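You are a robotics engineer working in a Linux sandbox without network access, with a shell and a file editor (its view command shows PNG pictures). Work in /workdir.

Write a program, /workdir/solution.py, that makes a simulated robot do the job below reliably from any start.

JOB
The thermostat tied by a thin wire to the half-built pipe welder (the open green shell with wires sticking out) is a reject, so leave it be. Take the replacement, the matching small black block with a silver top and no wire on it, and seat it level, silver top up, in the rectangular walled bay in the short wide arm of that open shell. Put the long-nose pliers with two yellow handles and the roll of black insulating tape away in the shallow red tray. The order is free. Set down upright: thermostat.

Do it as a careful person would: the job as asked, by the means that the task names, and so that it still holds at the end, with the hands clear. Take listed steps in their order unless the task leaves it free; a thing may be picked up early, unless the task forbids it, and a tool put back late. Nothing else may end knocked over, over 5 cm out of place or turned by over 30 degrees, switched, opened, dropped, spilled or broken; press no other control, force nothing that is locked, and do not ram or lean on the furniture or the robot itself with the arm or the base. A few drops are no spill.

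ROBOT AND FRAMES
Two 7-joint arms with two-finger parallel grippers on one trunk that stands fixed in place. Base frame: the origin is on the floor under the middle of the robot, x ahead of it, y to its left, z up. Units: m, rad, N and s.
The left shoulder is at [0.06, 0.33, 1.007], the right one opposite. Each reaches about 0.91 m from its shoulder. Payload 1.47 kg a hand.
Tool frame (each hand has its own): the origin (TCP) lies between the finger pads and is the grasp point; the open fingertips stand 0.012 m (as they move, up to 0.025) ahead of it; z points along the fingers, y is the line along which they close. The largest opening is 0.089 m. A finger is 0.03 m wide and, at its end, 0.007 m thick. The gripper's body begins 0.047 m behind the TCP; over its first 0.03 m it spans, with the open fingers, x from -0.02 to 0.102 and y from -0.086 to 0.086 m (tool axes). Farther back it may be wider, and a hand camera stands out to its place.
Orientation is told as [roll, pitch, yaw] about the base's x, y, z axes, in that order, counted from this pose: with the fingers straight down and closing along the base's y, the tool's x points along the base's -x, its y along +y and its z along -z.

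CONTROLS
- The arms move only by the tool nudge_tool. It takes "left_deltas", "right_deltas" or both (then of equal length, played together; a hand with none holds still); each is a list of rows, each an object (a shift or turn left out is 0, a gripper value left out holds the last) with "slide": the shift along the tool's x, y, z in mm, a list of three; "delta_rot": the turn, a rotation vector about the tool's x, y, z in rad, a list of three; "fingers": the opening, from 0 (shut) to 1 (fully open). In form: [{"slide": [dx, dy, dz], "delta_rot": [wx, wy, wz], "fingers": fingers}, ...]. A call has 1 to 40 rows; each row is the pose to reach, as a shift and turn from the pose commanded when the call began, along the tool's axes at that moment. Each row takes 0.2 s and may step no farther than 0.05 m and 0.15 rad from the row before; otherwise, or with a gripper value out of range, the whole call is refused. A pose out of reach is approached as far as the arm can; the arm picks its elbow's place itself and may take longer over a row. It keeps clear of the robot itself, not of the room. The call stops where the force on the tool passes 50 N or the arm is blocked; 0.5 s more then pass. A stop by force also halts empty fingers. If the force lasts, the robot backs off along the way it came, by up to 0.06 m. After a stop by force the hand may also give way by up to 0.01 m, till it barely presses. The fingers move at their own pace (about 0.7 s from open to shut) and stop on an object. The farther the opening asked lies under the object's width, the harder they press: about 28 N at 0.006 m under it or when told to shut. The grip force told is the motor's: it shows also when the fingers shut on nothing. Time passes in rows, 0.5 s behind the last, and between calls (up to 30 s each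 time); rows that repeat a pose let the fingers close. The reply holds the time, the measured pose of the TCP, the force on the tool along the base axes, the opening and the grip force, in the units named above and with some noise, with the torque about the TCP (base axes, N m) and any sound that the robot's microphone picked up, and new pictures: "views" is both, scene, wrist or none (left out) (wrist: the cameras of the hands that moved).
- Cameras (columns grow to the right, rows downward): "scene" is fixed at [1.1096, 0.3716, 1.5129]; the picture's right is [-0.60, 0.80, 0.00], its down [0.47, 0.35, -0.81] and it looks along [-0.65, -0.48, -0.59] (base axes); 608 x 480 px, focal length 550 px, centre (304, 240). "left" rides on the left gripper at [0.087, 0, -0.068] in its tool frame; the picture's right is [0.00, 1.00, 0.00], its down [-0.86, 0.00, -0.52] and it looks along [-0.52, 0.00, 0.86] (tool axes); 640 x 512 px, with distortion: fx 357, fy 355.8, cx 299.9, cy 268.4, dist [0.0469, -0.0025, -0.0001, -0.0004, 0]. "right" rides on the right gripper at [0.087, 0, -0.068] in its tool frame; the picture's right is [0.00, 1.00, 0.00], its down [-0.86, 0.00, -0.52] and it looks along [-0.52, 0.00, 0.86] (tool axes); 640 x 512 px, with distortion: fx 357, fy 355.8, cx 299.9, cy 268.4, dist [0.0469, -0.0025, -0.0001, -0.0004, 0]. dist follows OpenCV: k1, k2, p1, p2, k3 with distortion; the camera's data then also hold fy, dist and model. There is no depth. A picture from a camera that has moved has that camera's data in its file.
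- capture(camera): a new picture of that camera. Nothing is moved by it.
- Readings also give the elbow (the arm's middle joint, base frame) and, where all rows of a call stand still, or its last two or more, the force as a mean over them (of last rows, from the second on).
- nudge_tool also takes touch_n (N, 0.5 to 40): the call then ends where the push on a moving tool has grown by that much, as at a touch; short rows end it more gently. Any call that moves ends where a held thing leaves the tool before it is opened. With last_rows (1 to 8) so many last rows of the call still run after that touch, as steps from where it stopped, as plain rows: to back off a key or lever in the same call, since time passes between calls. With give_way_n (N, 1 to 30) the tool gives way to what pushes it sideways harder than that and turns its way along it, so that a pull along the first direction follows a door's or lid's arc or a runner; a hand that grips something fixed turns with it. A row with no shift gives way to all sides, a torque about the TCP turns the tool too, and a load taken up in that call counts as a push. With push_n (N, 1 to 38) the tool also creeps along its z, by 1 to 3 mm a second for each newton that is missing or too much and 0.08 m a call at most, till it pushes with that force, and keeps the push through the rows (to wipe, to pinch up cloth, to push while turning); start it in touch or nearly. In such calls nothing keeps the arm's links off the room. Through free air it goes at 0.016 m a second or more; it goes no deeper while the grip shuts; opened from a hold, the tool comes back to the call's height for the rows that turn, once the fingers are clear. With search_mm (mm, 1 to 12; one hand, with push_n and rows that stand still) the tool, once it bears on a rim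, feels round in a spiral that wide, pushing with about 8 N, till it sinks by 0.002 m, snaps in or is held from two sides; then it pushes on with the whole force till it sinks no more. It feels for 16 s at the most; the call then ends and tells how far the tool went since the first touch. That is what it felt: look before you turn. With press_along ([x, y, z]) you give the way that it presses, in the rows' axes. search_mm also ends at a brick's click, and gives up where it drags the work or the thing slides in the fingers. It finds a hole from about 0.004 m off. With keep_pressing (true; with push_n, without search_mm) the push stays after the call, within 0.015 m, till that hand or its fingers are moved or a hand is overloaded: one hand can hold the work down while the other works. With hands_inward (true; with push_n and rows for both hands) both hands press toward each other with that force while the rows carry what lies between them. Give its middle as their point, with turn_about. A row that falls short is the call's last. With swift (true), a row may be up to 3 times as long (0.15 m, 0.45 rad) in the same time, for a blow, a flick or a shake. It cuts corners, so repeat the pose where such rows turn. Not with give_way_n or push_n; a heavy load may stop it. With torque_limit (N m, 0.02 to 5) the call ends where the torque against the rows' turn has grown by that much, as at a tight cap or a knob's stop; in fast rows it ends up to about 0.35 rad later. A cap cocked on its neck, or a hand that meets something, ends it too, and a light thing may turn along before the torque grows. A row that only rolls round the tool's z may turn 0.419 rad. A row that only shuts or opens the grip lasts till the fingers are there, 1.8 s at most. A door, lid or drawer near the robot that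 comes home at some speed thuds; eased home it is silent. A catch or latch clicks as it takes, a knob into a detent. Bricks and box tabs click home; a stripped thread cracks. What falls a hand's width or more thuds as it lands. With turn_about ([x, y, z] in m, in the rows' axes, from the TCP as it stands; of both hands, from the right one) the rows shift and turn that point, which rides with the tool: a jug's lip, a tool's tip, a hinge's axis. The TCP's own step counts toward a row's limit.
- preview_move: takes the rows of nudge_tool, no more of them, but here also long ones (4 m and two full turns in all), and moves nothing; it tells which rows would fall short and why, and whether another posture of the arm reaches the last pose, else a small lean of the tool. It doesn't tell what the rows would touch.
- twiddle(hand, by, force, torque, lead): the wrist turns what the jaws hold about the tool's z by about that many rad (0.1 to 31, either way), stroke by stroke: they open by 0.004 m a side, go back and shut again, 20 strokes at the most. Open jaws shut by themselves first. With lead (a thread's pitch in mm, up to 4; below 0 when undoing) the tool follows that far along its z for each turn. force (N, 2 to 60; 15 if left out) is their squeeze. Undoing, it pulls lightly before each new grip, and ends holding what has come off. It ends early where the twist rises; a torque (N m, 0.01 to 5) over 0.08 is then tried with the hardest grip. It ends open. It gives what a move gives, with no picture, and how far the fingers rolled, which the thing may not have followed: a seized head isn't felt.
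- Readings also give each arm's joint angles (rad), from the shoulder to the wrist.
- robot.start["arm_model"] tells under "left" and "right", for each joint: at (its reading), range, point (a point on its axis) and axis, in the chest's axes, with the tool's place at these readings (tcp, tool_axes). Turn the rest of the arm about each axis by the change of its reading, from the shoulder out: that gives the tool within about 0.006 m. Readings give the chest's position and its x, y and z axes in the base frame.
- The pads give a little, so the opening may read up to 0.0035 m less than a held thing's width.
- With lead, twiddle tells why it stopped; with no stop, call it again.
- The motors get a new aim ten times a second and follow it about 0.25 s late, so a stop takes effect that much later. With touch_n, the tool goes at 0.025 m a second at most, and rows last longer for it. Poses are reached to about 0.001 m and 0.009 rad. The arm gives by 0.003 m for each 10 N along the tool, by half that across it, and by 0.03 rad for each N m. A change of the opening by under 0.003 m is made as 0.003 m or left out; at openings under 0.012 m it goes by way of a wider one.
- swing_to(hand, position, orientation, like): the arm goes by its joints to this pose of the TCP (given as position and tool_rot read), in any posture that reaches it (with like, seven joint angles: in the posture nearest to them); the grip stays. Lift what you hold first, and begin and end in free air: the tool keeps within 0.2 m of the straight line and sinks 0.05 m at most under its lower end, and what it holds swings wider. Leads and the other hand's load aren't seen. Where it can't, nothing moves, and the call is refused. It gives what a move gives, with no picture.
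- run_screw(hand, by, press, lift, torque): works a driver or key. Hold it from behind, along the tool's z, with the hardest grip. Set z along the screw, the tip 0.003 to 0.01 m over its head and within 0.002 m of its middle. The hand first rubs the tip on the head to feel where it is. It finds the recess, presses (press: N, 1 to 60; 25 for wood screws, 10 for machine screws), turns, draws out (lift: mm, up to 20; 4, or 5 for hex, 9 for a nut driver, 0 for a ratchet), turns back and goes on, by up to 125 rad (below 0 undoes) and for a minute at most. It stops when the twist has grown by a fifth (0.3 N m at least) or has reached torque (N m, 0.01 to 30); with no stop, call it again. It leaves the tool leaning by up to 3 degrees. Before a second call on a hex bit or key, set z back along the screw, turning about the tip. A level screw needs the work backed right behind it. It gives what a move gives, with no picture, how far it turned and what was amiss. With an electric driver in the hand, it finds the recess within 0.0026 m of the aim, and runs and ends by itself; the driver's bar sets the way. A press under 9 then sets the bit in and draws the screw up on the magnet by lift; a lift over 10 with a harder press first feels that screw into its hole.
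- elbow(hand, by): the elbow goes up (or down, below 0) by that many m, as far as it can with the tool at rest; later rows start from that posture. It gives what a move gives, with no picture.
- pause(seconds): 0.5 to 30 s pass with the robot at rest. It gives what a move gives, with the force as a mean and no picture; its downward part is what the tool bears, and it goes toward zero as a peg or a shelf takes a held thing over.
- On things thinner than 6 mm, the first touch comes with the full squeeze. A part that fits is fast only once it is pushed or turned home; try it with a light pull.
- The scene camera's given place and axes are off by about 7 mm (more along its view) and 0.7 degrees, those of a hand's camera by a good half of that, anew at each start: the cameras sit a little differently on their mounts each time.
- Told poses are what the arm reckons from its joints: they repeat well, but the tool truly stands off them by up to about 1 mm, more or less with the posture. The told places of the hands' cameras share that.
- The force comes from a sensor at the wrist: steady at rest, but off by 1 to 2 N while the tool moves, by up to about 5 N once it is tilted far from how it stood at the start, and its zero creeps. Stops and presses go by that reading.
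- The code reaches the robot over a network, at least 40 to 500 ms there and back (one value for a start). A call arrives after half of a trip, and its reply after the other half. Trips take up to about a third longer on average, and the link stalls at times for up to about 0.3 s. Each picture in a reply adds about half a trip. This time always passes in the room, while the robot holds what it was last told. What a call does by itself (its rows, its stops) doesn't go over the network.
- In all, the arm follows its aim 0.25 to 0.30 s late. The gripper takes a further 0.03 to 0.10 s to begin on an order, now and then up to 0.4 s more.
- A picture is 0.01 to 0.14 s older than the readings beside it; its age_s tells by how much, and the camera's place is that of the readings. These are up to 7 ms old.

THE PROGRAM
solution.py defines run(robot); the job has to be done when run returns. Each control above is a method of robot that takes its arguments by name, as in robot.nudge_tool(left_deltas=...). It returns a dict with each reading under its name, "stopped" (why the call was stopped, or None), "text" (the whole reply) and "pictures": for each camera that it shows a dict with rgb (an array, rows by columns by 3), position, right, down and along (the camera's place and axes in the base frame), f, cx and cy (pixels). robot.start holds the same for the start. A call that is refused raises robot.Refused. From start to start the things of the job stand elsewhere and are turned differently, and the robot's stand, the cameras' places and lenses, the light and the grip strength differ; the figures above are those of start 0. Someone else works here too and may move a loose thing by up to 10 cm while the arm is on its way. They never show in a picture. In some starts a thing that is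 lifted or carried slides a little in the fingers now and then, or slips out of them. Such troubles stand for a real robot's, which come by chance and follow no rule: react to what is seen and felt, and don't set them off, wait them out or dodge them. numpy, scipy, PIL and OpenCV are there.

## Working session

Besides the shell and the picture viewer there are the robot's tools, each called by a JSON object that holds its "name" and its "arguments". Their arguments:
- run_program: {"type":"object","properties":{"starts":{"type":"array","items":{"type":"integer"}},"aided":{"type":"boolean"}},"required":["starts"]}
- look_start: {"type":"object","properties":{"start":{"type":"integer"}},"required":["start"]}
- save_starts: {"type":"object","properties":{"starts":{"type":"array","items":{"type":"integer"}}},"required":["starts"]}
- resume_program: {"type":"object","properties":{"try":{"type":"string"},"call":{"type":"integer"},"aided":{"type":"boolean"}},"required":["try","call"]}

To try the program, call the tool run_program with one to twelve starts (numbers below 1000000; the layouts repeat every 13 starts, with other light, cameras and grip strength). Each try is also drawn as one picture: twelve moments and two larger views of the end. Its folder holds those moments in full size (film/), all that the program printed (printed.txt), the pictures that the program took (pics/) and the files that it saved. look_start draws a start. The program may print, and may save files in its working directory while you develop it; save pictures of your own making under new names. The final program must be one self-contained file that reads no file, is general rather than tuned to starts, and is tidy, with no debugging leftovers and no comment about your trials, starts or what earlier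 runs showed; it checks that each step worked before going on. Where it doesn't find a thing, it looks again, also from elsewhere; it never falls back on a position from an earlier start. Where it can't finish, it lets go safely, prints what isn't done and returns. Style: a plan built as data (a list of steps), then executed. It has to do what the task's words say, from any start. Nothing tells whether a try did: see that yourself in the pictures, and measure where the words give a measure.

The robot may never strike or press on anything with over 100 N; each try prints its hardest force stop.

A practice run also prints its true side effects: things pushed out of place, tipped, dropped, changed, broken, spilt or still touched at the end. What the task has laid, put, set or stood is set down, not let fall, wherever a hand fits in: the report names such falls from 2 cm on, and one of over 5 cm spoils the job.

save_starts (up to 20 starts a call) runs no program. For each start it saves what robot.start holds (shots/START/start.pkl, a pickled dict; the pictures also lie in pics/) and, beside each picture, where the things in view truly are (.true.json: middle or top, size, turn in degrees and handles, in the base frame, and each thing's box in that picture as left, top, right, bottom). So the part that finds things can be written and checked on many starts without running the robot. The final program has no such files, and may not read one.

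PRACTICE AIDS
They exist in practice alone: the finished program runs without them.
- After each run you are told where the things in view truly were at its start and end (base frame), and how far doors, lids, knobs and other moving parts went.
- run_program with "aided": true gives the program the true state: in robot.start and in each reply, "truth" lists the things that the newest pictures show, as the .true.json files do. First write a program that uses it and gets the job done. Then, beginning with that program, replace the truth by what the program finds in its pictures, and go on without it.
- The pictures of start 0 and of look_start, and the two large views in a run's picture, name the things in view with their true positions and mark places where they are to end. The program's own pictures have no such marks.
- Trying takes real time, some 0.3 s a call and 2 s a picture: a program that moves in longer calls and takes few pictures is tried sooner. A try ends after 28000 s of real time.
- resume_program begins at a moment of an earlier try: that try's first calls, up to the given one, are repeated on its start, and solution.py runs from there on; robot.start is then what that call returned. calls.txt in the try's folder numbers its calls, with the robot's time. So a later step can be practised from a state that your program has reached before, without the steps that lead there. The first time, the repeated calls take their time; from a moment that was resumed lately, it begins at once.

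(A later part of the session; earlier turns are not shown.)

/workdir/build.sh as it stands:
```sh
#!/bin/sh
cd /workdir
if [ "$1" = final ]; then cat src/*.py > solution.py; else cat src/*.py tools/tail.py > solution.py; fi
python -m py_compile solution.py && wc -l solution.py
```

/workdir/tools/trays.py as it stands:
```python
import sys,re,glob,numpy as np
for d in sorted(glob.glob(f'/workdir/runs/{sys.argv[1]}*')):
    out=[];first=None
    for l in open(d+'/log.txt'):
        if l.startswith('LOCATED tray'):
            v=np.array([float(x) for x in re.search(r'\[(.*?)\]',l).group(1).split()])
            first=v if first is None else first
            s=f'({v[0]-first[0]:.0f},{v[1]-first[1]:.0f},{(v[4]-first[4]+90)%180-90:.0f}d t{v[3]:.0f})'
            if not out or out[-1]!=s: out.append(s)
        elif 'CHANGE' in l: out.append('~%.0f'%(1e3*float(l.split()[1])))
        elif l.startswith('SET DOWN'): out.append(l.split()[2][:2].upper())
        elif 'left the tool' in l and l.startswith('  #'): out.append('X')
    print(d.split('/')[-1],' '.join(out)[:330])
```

{"name": "run_program", "arguments": {"starts": [1413,1361,1517,1530,1543,1556,1569,1582,1595,1608], "aided": true}}

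```text
start 1413: the program ran to its end; ended at 118 s after 51 calls; force stops 0; side effects: none; picture: runs/033_start1413/film.png
truly, at the start (base frame, m): spare thermostat middle [0.58, -0.03, 0.815], turned -165.0 degrees; thermostat bay of the half-built welder top [0.582, 0.229, 0.802], turned -73.0 degrees; long-nose pliers middle [0.642, -0.078, 0.805], turned -178.0 degrees; thermostat tray middle [0.778, -0.219, 0.82], turned -14.0 degrees; insulating tape middle [0.599, -0.28, 0.809], turned 18.0 degrees; cord brown core middle [0.611, 0.207, 0.822]; black lamp link middle [0.605, 0.231, 0.813]; short red lamp lead middle [0.615, 0.247, 0.826]; half-built pipe welder middle [0.589, 0.222, 0.82], turned -73.0 degrees; short lead sleeve middle [0.619, 0.255, 0.829], turned -23.0 degrees; rubber band middle [0.591, 0.295, 0.822]; bubble wrap middle [0.588, 0.322, 0.82], its own corners [[0.592, 0.369, 0.817], [0.612, 0.295, 0.827], [0.63, 0.283, 0.826], [0.6, 0.365, 0.809]], 44% lying open; long red lamp lead middle [0.652, 0.216, 0.825]; cord blue core middle [0.659, 0.197, 0.823]; splice sleeve middle [0.668, 0.213, 0.827], turned -23.0 degrees; thermostat capillary middle [0.653, 0.263, 0.823]
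truly, at the end (base frame, m): spare thermostat middle [0.58, -0.03, 0.815], turned -165.0 degrees; thermostat bay of the half-built welder top [0.582, 0.229, 0.802], turned -73.0 degrees; long-nose pliers middle [0.776, -0.219, 0.816], turned -132.0 degrees; thermostat tray middle [0.777, -0.222, 0.818], turned -13.0 degrees; insulating tape middle [0.769, -0.177, 0.817], turned 49.0 degrees; rubber band middle [0.586, 0.521, 0.814]; bubble wrap middle [0.594, 0.496, 0.813], its own corners [[0.598, 0.451, 0.819], [0.562, 0.519, 0.822], [0.555, 0.514, 0.808], [0.592, 0.451, 0.808]], 39% lying open; wrapped heating plate middle [0.595, 0.504, 0.811], turned 118.0 degrees; taped sheet of dot stickers middle [0.537, 0.41, 0.768], its own corners [[0.527, 0.43, 0.748], [0.527, 0.39, 0.748], [0.548, 0.39, 0.788], [0.548, 0.43, 0.788]], 53% lying open; bubble wrap middle [0.588, 0.322, 0.82], its own corners [[0.592, 0.369, 0.817], [0.612, 0.295, 0.827], [0.63, 0.283, 0.826], [0.6, 0.365, 0.809]], 44% lying open; steel stand foot middle [0.622, 0.423, 0.809], turned -63.0 degrees; rubber band middle [0.591, 0.295, 0.822]; wide sleeve middle [0.643, 0.394, 0.801], turned -33.0 degrees; half-built pipe welder middle [0.589, 0.222, 0.82], turned -73.0 degrees; flat heat sink middle [0.65, 0.535, 0.808], turned 45.0 degrees; taped sheet of dot stickers middle [0.532, 0.305, 0.754], its own corners [[0.518, 0.34, 0.72], [0.518, 0.27, 0.72], [0.548, 0.27, 0.788], [0.548, 0.34, 0.788]], 46% lying open
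truly, parts that move: long-nose pliers moving arm turns from 0 (shut) to -14 (open) degrees: 0 at the start, -14 to 0 on the way, 0 at the end; finished welder dial turns from 0 (shut) to 240 (open) degrees: 0 at the start, 0 to 0 on the way, 0 at the end
done: put the insulating tape in the red tray
done: put the long-nose pliers in the red tray

start 1361: the program ran to its end; ended at 124 s after 49 calls; force stops 0; side effects: none; picture: runs/033_start1361/film.png
truly, at the start (base frame, m): spare thermostat middle [0.58, -0.03, 0.815], turned -165.0 degrees; thermostat bay of the half-built welder top [0.582, 0.229, 0.802], turned -73.0 degrees; long-nose pliers middle [0.642, -0.078, 0.805], turned -178.0 degrees; thermostat tray middle [0.778, -0.219, 0.82], turned -14.0 degrees; insulating tape middle [0.599, -0.28, 0.809], turned 18.0 degrees; cord brown core middle [0.611, 0.207, 0.822]; short red lamp lead middle [0.615, 0.247, 0.826]; half-built pipe welder middle [0.589, 0.222, 0.82], turned -73.0 degrees; short lead sleeve middle [0.619, 0.255, 0.829], turned -23.0 degrees; rubber band middle [0.591, 0.295, 0.822]; long-nose pliers moving arm middle [0.615, -0.1, 0.805], turned to 0.0 degrees (shut 0.0, open -14.0); bubble wrap middle [0.588, 0.322, 0.82], its own corners [[0.592, 0.369, 0.817], [0.612, 0.295, 0.827], [0.63, 0.283, 0.826], [0.6, 0.365, 0.809]], 44% lying open; long red lamp lead middle [0.652, 0.216, 0.825]; cord blue core middle [0.659, 0.197, 0.823]; splice sleeve middle [0.668, 0.213, 0.827], turned -23.0 degrees; thermostat capillary middle [0.653, 0.263, 0.823]
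truly, at the end (base frame, m): spare thermostat middle [0.58, -0.03, 0.815], turned -165.0 degrees; thermostat bay of the half-built welder top [0.582, 0.229, 0.802], turned -73.0 degrees; long-nose pliers middle [0.773, -0.217, 0.817], turned -140.0 degrees; thermostat tray middle [0.774, -0.22, 0.819], turned -20.0 degrees; insulating tape middle [0.772, -0.177, 0.818], turned 45.0 degrees; rubber band middle [0.586, 0.521, 0.814]; bubble wrap middle [0.594, 0.496, 0.813], its own corners [[0.598, 0.451, 0.819], [0.562, 0.519, 0.822], [0.555, 0.514, 0.808], [0.592, 0.451, 0.808]], 39% lying open; wrapped heating plate middle [0.595, 0.504, 0.811], turned 118.0 degrees; taped sheet of dot stickers middle [0.537, 0.41, 0.768], its own corners [[0.527, 0.43, 0.748], [0.527, 0.39, 0.748], [0.548, 0.39, 0.788], [0.548, 0.43, 0.788]], 53% lying open; bubble wrap middle [0.588, 0.322, 0.82], its own corners [[0.592, 0.369, 0.817], [0.612, 0.295, 0.827], [0.63, 0.283, 0.826], [0.6, 0.365, 0.809]], 44% lying open; steel stand foot middle [0.622, 0.423, 0.809], turned -63.0 degrees; rubber band middle [0.591, 0.295, 0.822]; half-built pipe welder middle [0.589, 0.222, 0.82], turned -73.0 degrees; flat heat sink middle [0.65, 0.535, 0.808], turned 45.0 degrees; taped sheet of dot stickers middle [0.532, 0.305, 0.754], its own corners [[0.518, 0.34, 0.72], [0.518, 0.27, 0.72], [0.548, 0.27, 0.788], [0.548, 0.34, 0.788]], 46% lying open; flat heat sink middle [0.668, 0.458, 0.808], turned 36.0 degrees
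truly, parts that move: long-nose pliers moving arm turns from 0 (shut) to -14 (open) degrees: 0 at the start, -14 to 0 on the way, 0 at the end; finished welder dial turns from 0 (shut) to 240 (open) degrees: 0 at the start, 0 to 0 on the way, 0 at the end
done: put the insulating tape in the red tray
done: put the long-nose pliers in the red tray

start 1517: the program ran to its end; ended at 123 s after 51 calls; force stops 0; side effects: none; picture: runs/033_start1517/film.png
truly, at the start (base frame, m): spare thermostat middle [0.58, -0.03, 0.815], turned -165.0 degrees; thermostat bay of the half-built welder top [0.582, 0.229, 0.802], turned -73.0 degrees; long-nose pliers middle [0.642, -0.078, 0.805], turned -178.0 degrees; thermostat tray middle [0.778, -0.219, 0.82], turned -14.0 degrees; insulating tape middle [0.599, -0.28, 0.809], turned 18.0 degrees; cord brown core middle [0.611, 0.207, 0.822]; black lamp link middle [0.605, 0.231, 0.813]; short red lamp lead middle [0.615, 0.247, 0.826]; short lead sleeve middle [0.619, 0.255, 0.829], turned -23.0 degrees; half-built pipe welder middle [0.589, 0.222, 0.82], turned -73.0 degrees; rubber band middle [0.591, 0.295, 0.822]; long red lamp lead middle [0.652, 0.216, 0.825]; cord blue core middle [0.659, 0.197, 0.823]; splice sleeve middle [0.668, 0.213, 0.827], turned -23.0 degrees; bubble wrap middle [0.588, 0.322, 0.82], its own corners [[0.592, 0.369, 0.817], [0.612, 0.295, 0.827], [0.63, 0.283, 0.826], [0.6, 0.365, 0.809]], 44% lying open; thermostat capillary middle [0.653, 0.263, 0.823]
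truly, at the end (base frame, m): spare thermostat middle [0.58, -0.03, 0.815], turned -165.0 degrees; thermostat bay of the half-built welder top [0.582, 0.229, 0.802], turned -73.0 degrees; long-nose pliers middle [0.772, -0.213, 0.813], turned -134.0 degrees; thermostat tray middle [0.782, -0.217, 0.816], turned -13.0 degrees; insulating tape middle [0.764, -0.175, 0.815], turned -28.0 degrees; bubble wrap middle [0.594, 0.496, 0.813], its own corners [[0.598, 0.451, 0.819], [0.562, 0.519, 0.822], [0.555, 0.514, 0.808], [0.592, 0.451, 0.808]], 39% lying open; wrapped heating plate middle [0.595, 0.504, 0.811], turned 118.0 degrees; taped sheet of dot stickers middle [0.537, 0.41, 0.768], its own corners [[0.527, 0.43, 0.748], [0.527, 0.39, 0.748], [0.548, 0.39, 0.788], [0.548, 0.43, 0.788]], 53% lying open; bubble wrap middle [0.588, 0.322, 0.82], its own corners [[0.592, 0.369, 0.817], [0.612, 0.295, 0.827], [0.63, 0.283, 0.826], [0.6, 0.365, 0.809]], 44% lying open; steel stand foot middle [0.622, 0.423, 0.809], turned -63.0 degrees; rubber band middle [0.591, 0.295, 0.822]; wide sleeve middle [0.643, 0.394, 0.801], turned -33.0 degrees; half-built pipe welder middle [0.589, 0.222, 0.82], turned -73.0 degrees; flat heat sink middle [0.65, 0.535, 0.808], turned 45.0 degrees; taped sheet of dot stickers middle [0.532, 0.305, 0.754], its own corners [[0.518, 0.34, 0.72], [0.518, 0.27, 0.72], [0.548, 0.27, 0.788], [0.548, 0.34, 0.788]], 46% lying open; flat heat sink middle [0.668, 0.458, 0.808], turned 36.0 degrees
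truly, parts that move: long-nose pliers moving arm turns from 0 (shut) to -14 (open) degrees: 0 at the start, -14 to 0 on the way, 0 at the end; finished welder dial turns from 0 (shut) to 240 (open) degrees: 0 at the start, 0 to 0 on the way, 0 at the end
done: put the insulating tape in the red tray
done: put the long-nose pliers in the red tray

start 1530: the program ran to its end; ended at 141 s after 65 calls; force stops 0; side effects: none; picture: runs/033_start1530/film.png
truly, at the start (base frame, m): spare thermostat middle [0.58, -0.03, 0.815], turned -165.0 degrees; thermostat bay of the half-built welder top [0.582, 0.229, 0.802], turned -73.0 degrees; long-nose pliers middle [0.642, -0.078, 0.805], turned -178.0 degrees; thermostat tray middle [0.778, -0.219, 0.82], turned -14.0 degrees; insulating tape middle [0.599, -0.28, 0.809], turned 18.0 degrees; cord brown core middle [0.611, 0.207, 0.822]; short red lamp lead middle [0.615, 0.247, 0.826]; half-built pipe welder middle [0.589, 0.222, 0.82], turned -73.0 degrees; short lead sleeve middle [0.619, 0.255, 0.829], turned -23.0 degrees; rubber band middle [0.591, 0.295, 0.822]; long-nose pliers moving arm middle [0.615, -0.1, 0.805], turned to 0.0 degrees (shut 0.0, open -14.0); long red lamp lead middle [0.652, 0.216, 0.825]; cord blue core middle [0.659, 0.197, 0.823]; bubble wrap middle [0.588, 0.322, 0.82], its own corners [[0.592, 0.369, 0.817], [0.612, 0.295, 0.827], [0.63, 0.283, 0.826], [0.6, 0.365, 0.809]], 44% lying open; splice sleeve middle [0.668, 0.213, 0.827], turned -23.0 degrees; cord grommet middle [0.666, 0.106, 0.808], turned -76.0 degrees
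truly, at the end (base frame, m): spare thermostat middle [0.58, -0.03, 0.815], turned -165.0 degrees; thermostat bay of the half-built welder top [0.582, 0.229, 0.802], turned -73.0 degrees; long-nose pliers middle [0.78, -0.217, 0.814], turned -129.0 degrees; thermostat tray middle [0.777, -0.221, 0.817], turned -14.0 degrees; insulating tape middle [0.769, -0.18, 0.815], turned 49.0 degrees; rubber band middle [0.586, 0.521, 0.814]; bubble wrap middle [0.594, 0.496, 0.813], its own corners [[0.598, 0.451, 0.819], [0.562, 0.519, 0.822], [0.555, 0.514, 0.808], [0.592, 0.451, 0.808]], 39% lying open; wrapped heating plate middle [0.595, 0.504, 0.811], turned 118.0 degrees; taped sheet of dot stickers middle [0.537, 0.41, 0.768], its own corners [[0.527, 0.43, 0.748], [0.527, 0.39, 0.748], [0.548, 0.39, 0.788], [0.548, 0.43, 0.788]], 53% lying open; bubble wrap middle [0.588, 0.322, 0.82], its own corners [[0.592, 0.369, 0.817], [0.612, 0.295, 0.827], [0.63, 0.283, 0.826], [0.6, 0.365, 0.809]], 44% lying open; steel stand foot middle [0.622, 0.423, 0.809], turned -63.0 degrees; rubber band middle [0.591, 0.295, 0.822]; wide sleeve middle [0.643, 0.394, 0.801], turned -33.0 degrees; half-built pipe welder middle [0.589, 0.222, 0.82], turned -73.0 degrees; flat heat sink middle [0.65, 0.535, 0.808], turned 45.0 degrees; taped sheet of dot stickers middle [0.532, 0.305, 0.754], its own corners [[0.518, 0.34, 0.72], [0.518, 0.27, 0.72], [0.548, 0.27, 0.788], [0.548, 0.34, 0.788]], 46% lying open
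truly, parts that move: long-nose pliers moving arm turns from 0 (shut) to -14 (open) degrees: 0 at the start, -14 to 0 on the way, 0 at the end; finished welder dial turns from 0 (shut) to 240 (open) degrees: 0 at the start, 0 to 0 on the way, 0 at the end
put the long-nose pliers in the red tray: the pair of pliers is sliding out of the fingers; looking again
done: put the insulating tape in the red tray
done: put the long-nose pliers in the red tray

start 1543: the program ran to its end; ended at 131 s after 53 calls; force stops 0; side effects: none; picture: runs/033_start1543/film.png
truly, at the start (base frame, m): spare thermostat middle [0.58, -0.03, 0.815], turned -165.0 degrees; thermostat bay of the half-built welder top [0.582, 0.229, 0.802], turned -73.0 degrees; long-nose pliers middle [0.642, -0.078, 0.805], turned -178.0 degrees; thermostat tray middle [0.778, -0.219, 0.82], turned -14.0 degrees; insulating tape middle [0.599, -0.28, 0.809], turned 18.0 degrees; long-nose pliers moving arm middle [0.615, -0.1, 0.805], turned to 0.0 degrees (shut 0.0, open -14.0); cord brown core middle [0.611, 0.207, 0.822]; finished welder flex middle [0.706, -0.349, 0.808]; short red lamp lead middle [0.615, 0.247, 0.826]; short lead sleeve middle [0.619, 0.255, 0.829], turned -23.0 degrees; half-built pipe welder middle [0.589, 0.222, 0.82], turned -73.0 degrees; long red lamp lead middle [0.652, 0.216, 0.825]; cord blue core middle [0.659, 0.197, 0.823]; rubber band middle [0.591, 0.295, 0.822]; cord grommet middle [0.666, 0.106, 0.808], turned -76.0 degrees; splice sleeve middle [0.668, 0.213, 0.827], turned -23.0 degrees
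truly, at the end (base frame, m): spare thermostat middle [0.58, -0.03, 0.815], turned -165.0 degrees; thermostat bay of the half-built welder top [0.582, 0.229, 0.802], turned -73.0 degrees; long-nose pliers middle [0.777, -0.205, 0.816], turned -142.0 degrees; thermostat tray middle [0.779, -0.212, 0.819], turned -15.0 degrees; insulating tape middle [0.773, -0.162, 0.817], turned -40.0 degrees; rubber band middle [0.586, 0.521, 0.814]; bubble wrap middle [0.594, 0.496, 0.813], its own corners [[0.598, 0.451, 0.819], [0.562, 0.519, 0.822], [0.555, 0.514, 0.808], [0.592, 0.451, 0.808]], 39% lying open; wrapped heating plate middle [0.595, 0.504, 0.811], turned 118.0 degrees; taped sheet of dot stickers middle [0.537, 0.41, 0.768], its own corners [[0.527, 0.43, 0.748], [0.527, 0.39, 0.748], [0.548, 0.39, 0.788], [0.548, 0.43, 0.788]], 53% lying open; bubble wrap middle [0.588, 0.322, 0.82], its own corners [[0.592, 0.369, 0.817], [0.612, 0.295, 0.827], [0.63, 0.283, 0.826], [0.6, 0.365, 0.809]], 44% lying open; steel stand foot middle [0.622, 0.423, 0.809], turned -63.0 degrees; rubber band middle [0.591, 0.295, 0.822]; wide sleeve middle [0.643, 0.394, 0.801], turned -33.0 degrees; half-built pipe welder middle [0.589, 0.222, 0.82], turned -73.0 degrees; flat heat sink middle [0.65, 0.535, 0.808], turned 45.0 degrees; taped sheet of dot stickers middle [0.532, 0.305, 0.754], its own corners [[0.518, 0.34, 0.72], [0.518, 0.27, 0.72], [0.548, 0.27, 0.788], [0.548, 0.34, 0.788]], 46% lying open
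truly, parts that move: long-nose pliers moving arm turns from 0 (shut) to -14 (open) degrees: 0 at the start, -14 to 0 on the way, 0 at the end; finished welder dial turns from 0 (shut) to 240 (open) degrees: 0 at the start, 0 to 0 on the way, 0 at the end
done: put the insulating tape in the red tray
done: put the long-nose pliers in the red tray

start 1556: the program ran to its end; ended at 166 s after 64 calls; force stops 0; side effects: long-nose pliers was let fall 3 cm into its place; picture: runs/033_start1556/film.png
truly, at the start (base frame, m): spare thermostat middle [0.58, -0.03, 0.815], turned -165.0 degrees; thermostat bay of the half-built welder top [0.582, 0.229, 0.802], turned -73.0 degrees; long-nose pliers middle [0.642, -0.078, 0.805], turned -178.0 degrees; thermostat tray middle [0.778, -0.219, 0.82], turned -14.0 degrees; insulating tape middle [0.599, -0.28, 0.809], turned 18.0 degrees; long-nose pliers moving arm middle [0.615, -0.1, 0.805], turned to 0.0 degrees (shut 0.0, open -14.0); cord brown core middle [0.611, 0.207, 0.822]; black lamp link middle [0.605, 0.231, 0.813]; short red lamp lead middle [0.615, 0.247, 0.826]; half-built pipe welder middle [0.589, 0.222, 0.82], turned -73.0 degrees; short lead sleeve middle [0.619, 0.255, 0.829], turned -23.0 degrees; rubber band middle [0.591, 0.295, 0.822]; long red lamp lead middle [0.652, 0.216, 0.825]; cord blue core middle [0.659, 0.197, 0.823]; bubble wrap middle [0.588, 0.322, 0.82], its own corners [[0.592, 0.369, 0.817], [0.612, 0.295, 0.827], [0.63, 0.283, 0.826], [0.6, 0.365, 0.809]], 44% lying open; finished welder flex middle [0.706, -0.349, 0.808]
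truly, at the end (base frame, m): spare thermostat middle [0.58, -0.03, 0.815], turned -165.0 degrees; thermostat bay of the half-built welder top [0.582, 0.229, 0.802], turned -73.0 degrees; long-nose pliers middle [0.662, -0.079, 0.805], turned -160.0 degrees; thermostat tray middle [0.778, -0.221, 0.816], turned -14.0 degrees; insulating tape middle [0.762, -0.18, 0.814], turned -27.0 degrees; rubber band middle [0.586, 0.521, 0.814]; bubble wrap middle [0.594, 0.496, 0.813], its own corners [[0.598, 0.451, 0.819], [0.562, 0.519, 0.822], [0.555, 0.514, 0.808], [0.592, 0.451, 0.808]], 39% lying open; wrapped heating plate middle [0.595, 0.504, 0.811], turned 118.0 degrees; taped sheet of dot stickers middle [0.537, 0.41, 0.768], its own corners [[0.527, 0.43, 0.748], [0.527, 0.39, 0.748], [0.548, 0.39, 0.788], [0.548, 0.43, 0.788]], 53% lying open; bubble wrap middle [0.588, 0.322, 0.82], its own corners [[0.592, 0.369, 0.817], [0.612, 0.295, 0.827], [0.63, 0.283, 0.826], [0.6, 0.365, 0.809]], 44% lying open; steel stand foot middle [0.622, 0.423, 0.809], turned -63.0 degrees; rubber band middle [0.591, 0.295, 0.822]; wide sleeve middle [0.643, 0.394, 0.801], turned -33.0 degrees; half-built pipe welder middle [0.589, 0.222, 0.82], turned -73.0 degrees; flat heat sink middle [0.65, 0.535, 0.808], turned 45.0 degrees; taped sheet of dot stickers middle [0.532, 0.305, 0.754], its own corners [[0.518, 0.34, 0.72], [0.518, 0.27, 0.72], [0.548, 0.27, 0.788], [0.548, 0.34, 0.788]], 46% lying open
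truly, parts that move: long-nose pliers moving arm turns from 0 (shut) to -14 (open) degrees: 0 at the start, -14 to 0 on the way, 0 at the end
put the long-nose pliers in the red tray: the right arm stopped in row 3 (right hand): the held thing left the tool; the commanded pose is now the measured one; looking again
put the long-nose pliers in the red tray: the right arm stopped in row 3 (right hand): the held thing left the tool; the commanded pose is now the measured one; looking again
put the long-nose pliers in the red tray: the right arm stopped in row 7 (right hand): the held thing left the tool; the commanded pose is now the measured one; looking again
done: put the insulating tape in the red tray
NOT DONE: put the long-nose pliers in the red tray

start 1569: the program ran to its end; ended at 136 s after 55 calls; force stops 0; side effects: none; picture: runs/033_start1569/film.png
truly, at the start (base frame, m): spare thermostat middle [0.58, -0.03, 0.815], turned -165.0 degrees; thermostat bay of the half-built welder top [0.582, 0.229, 0.802], turned -73.0 degrees; long-nose pliers middle [0.642, -0.078, 0.805], turned -178.0 degrees; thermostat tray middle [0.778, -0.219, 0.82], turned -14.0 degrees; insulating tape middle [0.599, -0.28, 0.809], turned 18.0 degrees; cord brown core middle [0.611, 0.207, 0.822]; short red lamp lead middle [0.615, 0.247, 0.826]; half-built pipe welder middle [0.589, 0.222, 0.82], turned -73.0 degrees; short lead sleeve middle [0.619, 0.255, 0.829], turned -23.0 degrees; rubber band middle [0.591, 0.295, 0.822]; long-nose pliers moving arm middle [0.615, -0.1, 0.805], turned to 0.0 degrees (shut 0.0, open -14.0); bubble wrap middle [0.588, 0.322, 0.82], its own corners [[0.592, 0.369, 0.817], [0.612, 0.295, 0.827],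 [0.63, 0.283, 0.826], [0.6, 0.365, 0.809]], 44% lying open; long red lamp lead middle [0.652, 0.216, 0.825]; cord blue core middle [0.659, 0.197, 0.823]; splice sleeve middle [0.668, 0.213, 0.827], turned -23.0 degrees; taped sheet of dot stickers middle [0.532, 0.305, 0.754], its own corners [[0.518, 0.34, 0.72], [0.518, 0.27, 0.72], [0.548, 0.27, 0.788], [0.548, 0.34, 0.788]], 46% lying open
truly, at the end (base frame, m): spare thermostat middle [0.58, -0.03, 0.815], turned -165.0 degrees; thermostat bay of the half-built welder top [0.582, 0.229, 0.802], turned -73.0 degrees; long-nose pliers middle [0.793, -0.21, 0.815], turned -142.0 degrees; thermostat tray middle [0.79, -0.213, 0.818], turned -25.0 degrees; insulating tape middle [0.791, -0.161, 0.817], turned 28.0 degrees; rubber band middle [0.586, 0.521, 0.814]; bubble wrap middle [0.594, 0.496, 0.813], its own corners [[0.598, 0.451, 0.819], [0.562, 0.519, 0.822], [0.555, 0.514, 0.808], [0.592, 0.451, 0.808]], 39% lying open; wrapped heating plate middle [0.595, 0.504, 0.811], turned 118.0 degrees; taped sheet of dot stickers middle [0.537, 0.41, 0.768], its own corners [[0.527, 0.43, 0.748], [0.527, 0.39, 0.748], [0.548, 0.39, 0.788], [0.548, 0.43, 0.788]], 53% lying open; bubble wrap middle [0.588, 0.322, 0.82], its own corners [[0.592, 0.369, 0.817], [0.612, 0.295, 0.827], [0.63, 0.283, 0.826], [0.6, 0.365, 0.809]], 44% lying open; steel stand foot middle [0.622, 0.423, 0.809], turned -63.0 degrees; rubber band middle [0.591, 0.295, 0.822]; wide sleeve middle [0.643, 0.394, 0.801], turned -33.0 degrees; half-built pipe welder middle [0.589, 0.222, 0.82], turned -73.0 degrees; flat heat sink middle [0.65, 0.535, 0.808], turned 45.0 degrees; taped sheet of dot stickers middle [0.532, 0.305, 0.754], its own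 corners [[0.518, 0.34, 0.72], [0.518, 0.27, 0.72], [0.548, 0.27, 0.788], [0.548, 0.34, 0.788]], 46% lying open
truly, parts that move: long-nose pliers moving arm turns from 0 (shut) to -14 (open) degrees: 0 at the start, -14 to 0 on the way, 0 at the end; finished welder dial turns from 0 (shut) to 240 (open) degrees: 0 at the start, 0 to 0 on the way, 0 at the end
done: put the insulating tape in the red tray
done: put the long-nose pliers in the red tray

start 1582: the program ran to its end; ended at 148 s after 63 calls; force stops 0; side effects: none; picture: runs/033_start1582/film.png
truly, at the start (base frame, m): spare thermostat middle [0.58, -0.03, 0.815], turned -165.0 degrees; thermostat bay of the half-built welder top [0.582, 0.229, 0.802], turned -73.0 degrees; long-nose pliers middle [0.642, -0.078, 0.805], turned -178.0 degrees; thermostat tray middle [0.778, -0.219, 0.82], turned -14.0 degrees; insulating tape middle [0.599, -0.28, 0.809], turned 18.0 degrees; cord brown core middle [0.611, 0.207, 0.822]; short red lamp lead middle [0.615, 0.247, 0.826]; black lamp link middle [0.605, 0.231, 0.813]; half-built pipe welder middle [0.589, 0.222, 0.82], turned -73.0 degrees; short lead sleeve middle [0.619, 0.255, 0.829], turned -23.0 degrees; rubber band middle [0.591, 0.295, 0.822]; bubble wrap middle [0.588, 0.322, 0.82], its own corners [[0.592, 0.369, 0.817], [0.612, 0.295, 0.827], [0.63, 0.283, 0.826], [0.6, 0.365, 0.809]], 44% lying open; long red lamp lead middle [0.652, 0.216, 0.825]; cord blue core middle [0.659, 0.197, 0.823]; splice sleeve middle [0.668, 0.213, 0.827], turned -23.0 degrees; thermostat capillary middle [0.653, 0.263, 0.823]
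truly, at the end (base frame, m): spare thermostat middle [0.617, 0.029, 0.815], turned -160.0 degrees; thermostat bay of the half-built welder top [0.582, 0.229, 0.802], turned -73.0 degrees; long-nose pliers middle [0.76, -0.206, 0.816], turned -142.0 degrees; thermostat tray middle [0.763, -0.211, 0.819], turned -21.0 degrees; insulating tape middle [0.746, -0.169, 0.818], turned -37.0 degrees; rubber band middle [0.586, 0.521, 0.814]; bubble wrap middle [0.594, 0.496, 0.813], its own corners [[0.598, 0.451, 0.819], [0.562, 0.519, 0.822], [0.555, 0.514, 0.808], [0.592, 0.451, 0.808]], 39% lying open; wrapped heating plate middle [0.595, 0.504, 0.811], turned 118.0 degrees; taped sheet of dot stickers middle [0.537, 0.41, 0.768], its own corners [[0.527, 0.43, 0.748], [0.527, 0.39, 0.748], [0.548, 0.39, 0.788], [0.548, 0.43, 0.788]], 53% lying open; bubble wrap middle [0.588, 0.322, 0.82], its own corners [[0.592, 0.369, 0.817], [0.612, 0.295, 0.827], [0.63, 0.283, 0.826], [0.6, 0.365, 0.809]], 44% lying open; steel stand foot middle [0.622, 0.423, 0.809], turned -63.0 degrees; rubber band middle [0.591, 0.295, 0.822]; wide sleeve middle [0.643, 0.394, 0.801], turned -33.0 degrees; half-built pipe welder middle [0.589, 0.222, 0.82], turned -73.0 degrees; flat heat sink middle [0.65, 0.535, 0.808], turned 45.0 degrees; taped sheet of dot stickers middle [0.532, 0.305, 0.754], its own corners [[0.518, 0.34, 0.72], [0.518, 0.27, 0.72], [0.548, 0.27, 0.788], [0.548, 0.34, 0.788]], 46% lying open
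truly, parts that move: long-nose pliers moving arm turns from 0 (shut) to -14 (open) degrees: 0 at the start, -14 to 0 on the way, 0 at the end; finished welder dial turns from 0 (shut) to 240 (open) degrees: 0 at the start, 0 to 0 on the way, 0 at the end
done: put the insulating tape in the red tray
done: put the long-nose pliers in the red tray

start 1595: the program ran to its end; ended at 159 s after 59 calls; force stops 0; side effects: none; picture: runs/033_start1595/film.png
truly, at the start (base frame, m): spare thermostat middle [0.58, -0.03, 0.815], turned -165.0 degrees; thermostat bay of the half-built welder top [0.582, 0.229, 0.802], turned -73.0 degrees; long-nose pliers middle [0.642, -0.078, 0.805], turned -178.0 degrees; thermostat tray middle [0.778, -0.219, 0.82], turned -14.0 degrees; insulating tape middle [0.599, -0.28, 0.809], turned 18.0 degrees; cord brown core middle [0.611, 0.207, 0.822]; black lamp link middle [0.605, 0.231, 0.813]; short red lamp lead middle [0.615, 0.247, 0.826]; half-built pipe welder middle [0.589, 0.222, 0.82], turned -73.0 degrees; short lead sleeve middle [0.619, 0.255, 0.829], turned -23.0 degrees; rubber band middle [0.591, 0.295, 0.822]; long red lamp lead middle [0.652, 0.216, 0.825]; cord blue core middle [0.659, 0.197, 0.823]; bubble wrap middle [0.588, 0.322, 0.82], its own corners [[0.592, 0.369, 0.817], [0.612, 0.295, 0.827], [0.63, 0.283, 0.826], [0.6, 0.365, 0.809]], 44% lying open; splice sleeve middle [0.668, 0.213, 0.827], turned -23.0 degrees; cord grommet middle [0.666, 0.106, 0.808], turned -76.0 degrees
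truly, at the end (base frame, m): spare thermostat middle [0.58, -0.03, 0.815], turned -165.0 degrees; thermostat bay of the half-built welder top [0.582, 0.229, 0.802], turned -73.0 degrees; long-nose pliers middle [0.774, -0.213, 0.816], turned -141.0 degrees; thermostat tray middle [0.775, -0.216, 0.819], turned -19.0 degrees; insulating tape middle [0.772, -0.174, 0.819], turned 45.0 degrees; bubble wrap middle [0.594, 0.496, 0.813], its own corners [[0.598, 0.451, 0.819], [0.562, 0.519, 0.822], [0.555, 0.514, 0.808], [0.592, 0.451, 0.808]], 39% lying open; wrapped heating plate middle [0.595, 0.504, 0.811], turned 118.0 degrees; taped sheet of dot stickers middle [0.537, 0.41, 0.768], its own corners [[0.527, 0.43, 0.748], [0.527, 0.39, 0.748], [0.548, 0.39, 0.788], [0.548, 0.43, 0.788]], 53% lying open; bubble wrap middle [0.588, 0.322, 0.82], its own corners [[0.592, 0.369, 0.817], [0.612, 0.295, 0.827], [0.63, 0.283, 0.826], [0.6, 0.365, 0.809]], 44% lying open; steel stand foot middle [0.622, 0.423, 0.809], turned -63.0 degrees; rubber band middle [0.591, 0.295, 0.822]; wide sleeve middle [0.643, 0.394, 0.801], turned -33.0 degrees; half-built pipe welder middle [0.589, 0.222, 0.82], turned -73.0 degrees; flat heat sink middle [0.65, 0.535, 0.808], turned 45.0 degrees; taped sheet of dot stickers middle [0.532, 0.305, 0.754], its own corners [[0.518, 0.34, 0.72], [0.518, 0.27, 0.72], [0.548, 0.27, 0.788], [0.548, 0.34, 0.788]], 46% lying open; flat heat sink middle [0.668, 0.458, 0.808], turned 36.0 degrees
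truly, parts that move: long-nose pliers moving arm turns from 0 (shut) to -14 (open) degrees: 0 at the start, -14 to 0 on the way, 0 at the end; finished welder dial turns from 0 (shut) to 240 (open) degrees: 0 at the start, 0 to 0 on the way, 0 at the end
done: put the insulating tape in the red tray
done: put the long-nose pliers in the red tray

start 1608: the program ran to its end; ended at 135 s after 51 calls; force stops 0; side effects: none; picture: runs/033_start1608/film.png
truly, at the start (base frame, m): spare thermostat middle [0.58, -0.03, 0.815], turned -165.0 degrees; thermostat bay of the half-built welder top [0.582, 0.229, 0.802], turned -73.0 degrees; long-nose pliers middle [0.642, -0.078, 0.805], turned -178.0 degrees; thermostat tray middle [0.778, -0.219, 0.82], turned -14.0 degrees; insulating tape middle [0.599, -0.28, 0.809], turned 18.0 degrees; cord brown core middle [0.611, 0.207, 0.822]; short red lamp lead middle [0.615, 0.247, 0.826]; half-built pipe welder middle [0.589, 0.222, 0.82], turned -73.0 degrees; short lead sleeve middle [0.619, 0.255, 0.829], turned -23.0 degrees; rubber band middle [0.591, 0.295, 0.822]; long red lamp lead middle [0.652, 0.216, 0.825]; cord blue core middle [0.659, 0.197, 0.823]; bubble wrap middle [0.588, 0.322, 0.82], its own corners [[0.592, 0.369, 0.817], [0.612, 0.295, 0.827], [0.63, 0.283, 0.826], [0.6, 0.365, 0.809]], 44% lying open; splice sleeve middle [0.668, 0.213, 0.827], turned -23.0 degrees; cord grommet middle [0.666, 0.106, 0.808], turned -76.0 degrees; thermostat capillary middle [0.653, 0.263, 0.823]
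truly, at the end (base frame, m): spare thermostat middle [0.58, -0.03, 0.815], turned -165.0 degrees; thermostat bay of the half-built welder top [0.582, 0.229, 0.802], turned -73.0 degrees; long-nose pliers middle [0.781, -0.215, 0.813], turned -131.0 degrees; thermostat tray middle [0.781, -0.219, 0.816], turned -13.0 degrees; insulating tape middle [0.772, -0.177, 0.814], turned 46.0 degrees; rubber band middle [0.586, 0.521, 0.814]; bubble wrap middle [0.594, 0.496, 0.813], its own corners [[0.598, 0.451, 0.819], [0.562, 0.519, 0.822], [0.555, 0.514, 0.808], [0.592, 0.451, 0.808]], 39% lying open; wrapped heating plate middle [0.595, 0.504, 0.811], turned 118.0 degrees; taped sheet of dot stickers middle [0.537, 0.41, 0.768], its own corners [[0.527, 0.43, 0.748], [0.527, 0.39, 0.748], [0.548, 0.39, 0.788], [0.548, 0.43, 0.788]], 53% lying open; bubble wrap middle [0.588, 0.322, 0.82], its own corners [[0.592, 0.369, 0.817], [0.612, 0.295, 0.827], [0.63, 0.283, 0.826], [0.6, 0.365, 0.809]], 44% lying open; steel stand foot middle [0.622, 0.423, 0.809], turned -63.0 degrees; rubber band middle [0.591, 0.295, 0.822]; wide sleeve middle [0.643, 0.394, 0.801], turned -33.0 degrees; half-built pipe welder middle [0.589, 0.222, 0.82], turned -73.0 degrees; flat heat sink middle [0.65, 0.535, 0.808], turned 45.0 degrees; taped sheet of dot stickers middle [0.532, 0.305, 0.754], its own corners [[0.518, 0.34, 0.72], [0.518, 0.27, 0.72], [0.548, 0.27, 0.788], [0.548, 0.34, 0.788]], 46% lying open
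truly, parts that move: long-nose pliers moving arm turns from 0 (shut) to -14 (open) degrees: 0 at the start, -14 to 0 on the way, 0 at the end; finished welder dial turns from 0 (shut) to 240 (open) degrees: 0 at the start, 0 to 0 on the way, 0 at the end
done: put the insulating tape in the red tray
done: put the long-nose pliers in the red tray
```

```bash
cd /workdir && ./build.sh >/dev/null; python tools/trays.py 033
```

```text
033_start1361 (0,0,0d t3) TA ~2 ~0 (-6,-0,-6d t3) (-5,-0,-6d t3) PA ~0 (-5,-1,-6d t3) (-5,-0,-6d t3)
033_start1413 (0,0,0d t3) TA ~35 ~5 ~0 (-1,-2,1d t0) PA ~0 (-2,-1,1d t3) (-2,-2,1d t3)
033_start1517 (0,0,0d t3) TA ~88 ~0 (-1,3,-2d t0) PA ~12 ~0 (4,3,1d t0)
033_start1530 (0,0,0d t3) TA ~0 (-0,-2,0d t2) (-0,-2,-0d t2) PA (-0,-2,-0d t2) PA ~6 ~0 (-0,-1,-0d t2) (-0,-1,-0d t1)
033_start1543 (0,0,0d t3) TA ~112 ~0 (-5,5,-3d t1) (-5,6,-2d t1) PA ~556 ~254 ~0 (0,8,-2d t2) (-0,8,-2d t2) (0,8,-2d t2)
033_start1556 (0,0,0d t3) TA ~0 (-0,-1,-1d t1) (0,-1,-0d t1) X (-0,-1,-0d t1) X (-1,-1,-0d t1) X (0,-0,-0d t1) (-0,-0,-0d t1)
033_start1569 (0,0,0d t3) TA ~205 ~0 (2,1,2d t2) PA ~526 ~324 ~26 ~0 (12,8,-11d t2)
033_start1582 (0,0,0d t3) TA ~563 ~19 ~0 (-17,12,-7d t2) PA ~10 ~4 ~6 ~3 ~3 ~2 ~1 (-16,9,-8d t2)
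033_start1595 (0,0,0d t2) TA ~400 ~208 ~0 (-3,4,-4d t4) (-3,5,-4d t4) PA ~13 ~31 ~18 ~2 ~0 (-4,4,-5d t3) (-3,4,-5d t3)
033_start1608 (0,0,0d t3) TA ~5 ~0 (3,1,2d t1) PA ~64 ~0 (3,1,1d t0)
```

```bash
cd /workdir; ls; wc -l src/*.py; grep -n "TRIES" src/*.py; cat build.sh
```

```text
__pycache__
build.sh
pics
runs
shots
solution.py
src
src_v1
src_v2
src_v3
src_v4
src_v5
start0
tools
view
   96 src/10_geometry.py
  217 src/20_views.py
  287 src/30_things.py
  110 src/35_tumbled.py
   28 src/40_calibration.py
  160 src/50_hand.py
  377 src/60_planning.py
  378 src/70_job.py
 1653 total
src/70_job.py:360:TRIES = (6, 4, 3, 0)                        # for each step, in each round through the plan; the last round only looks
src/70_job.py:368:        for tries in TRIES:
#!/bin/sh
cd /workdir
if [ "$1" = final ]; then cat src/*.py > solution.py; else cat src/*.py tools/tail.py > solution.py; fi
python -m py_compile solution.py && wc -l solution.py
```

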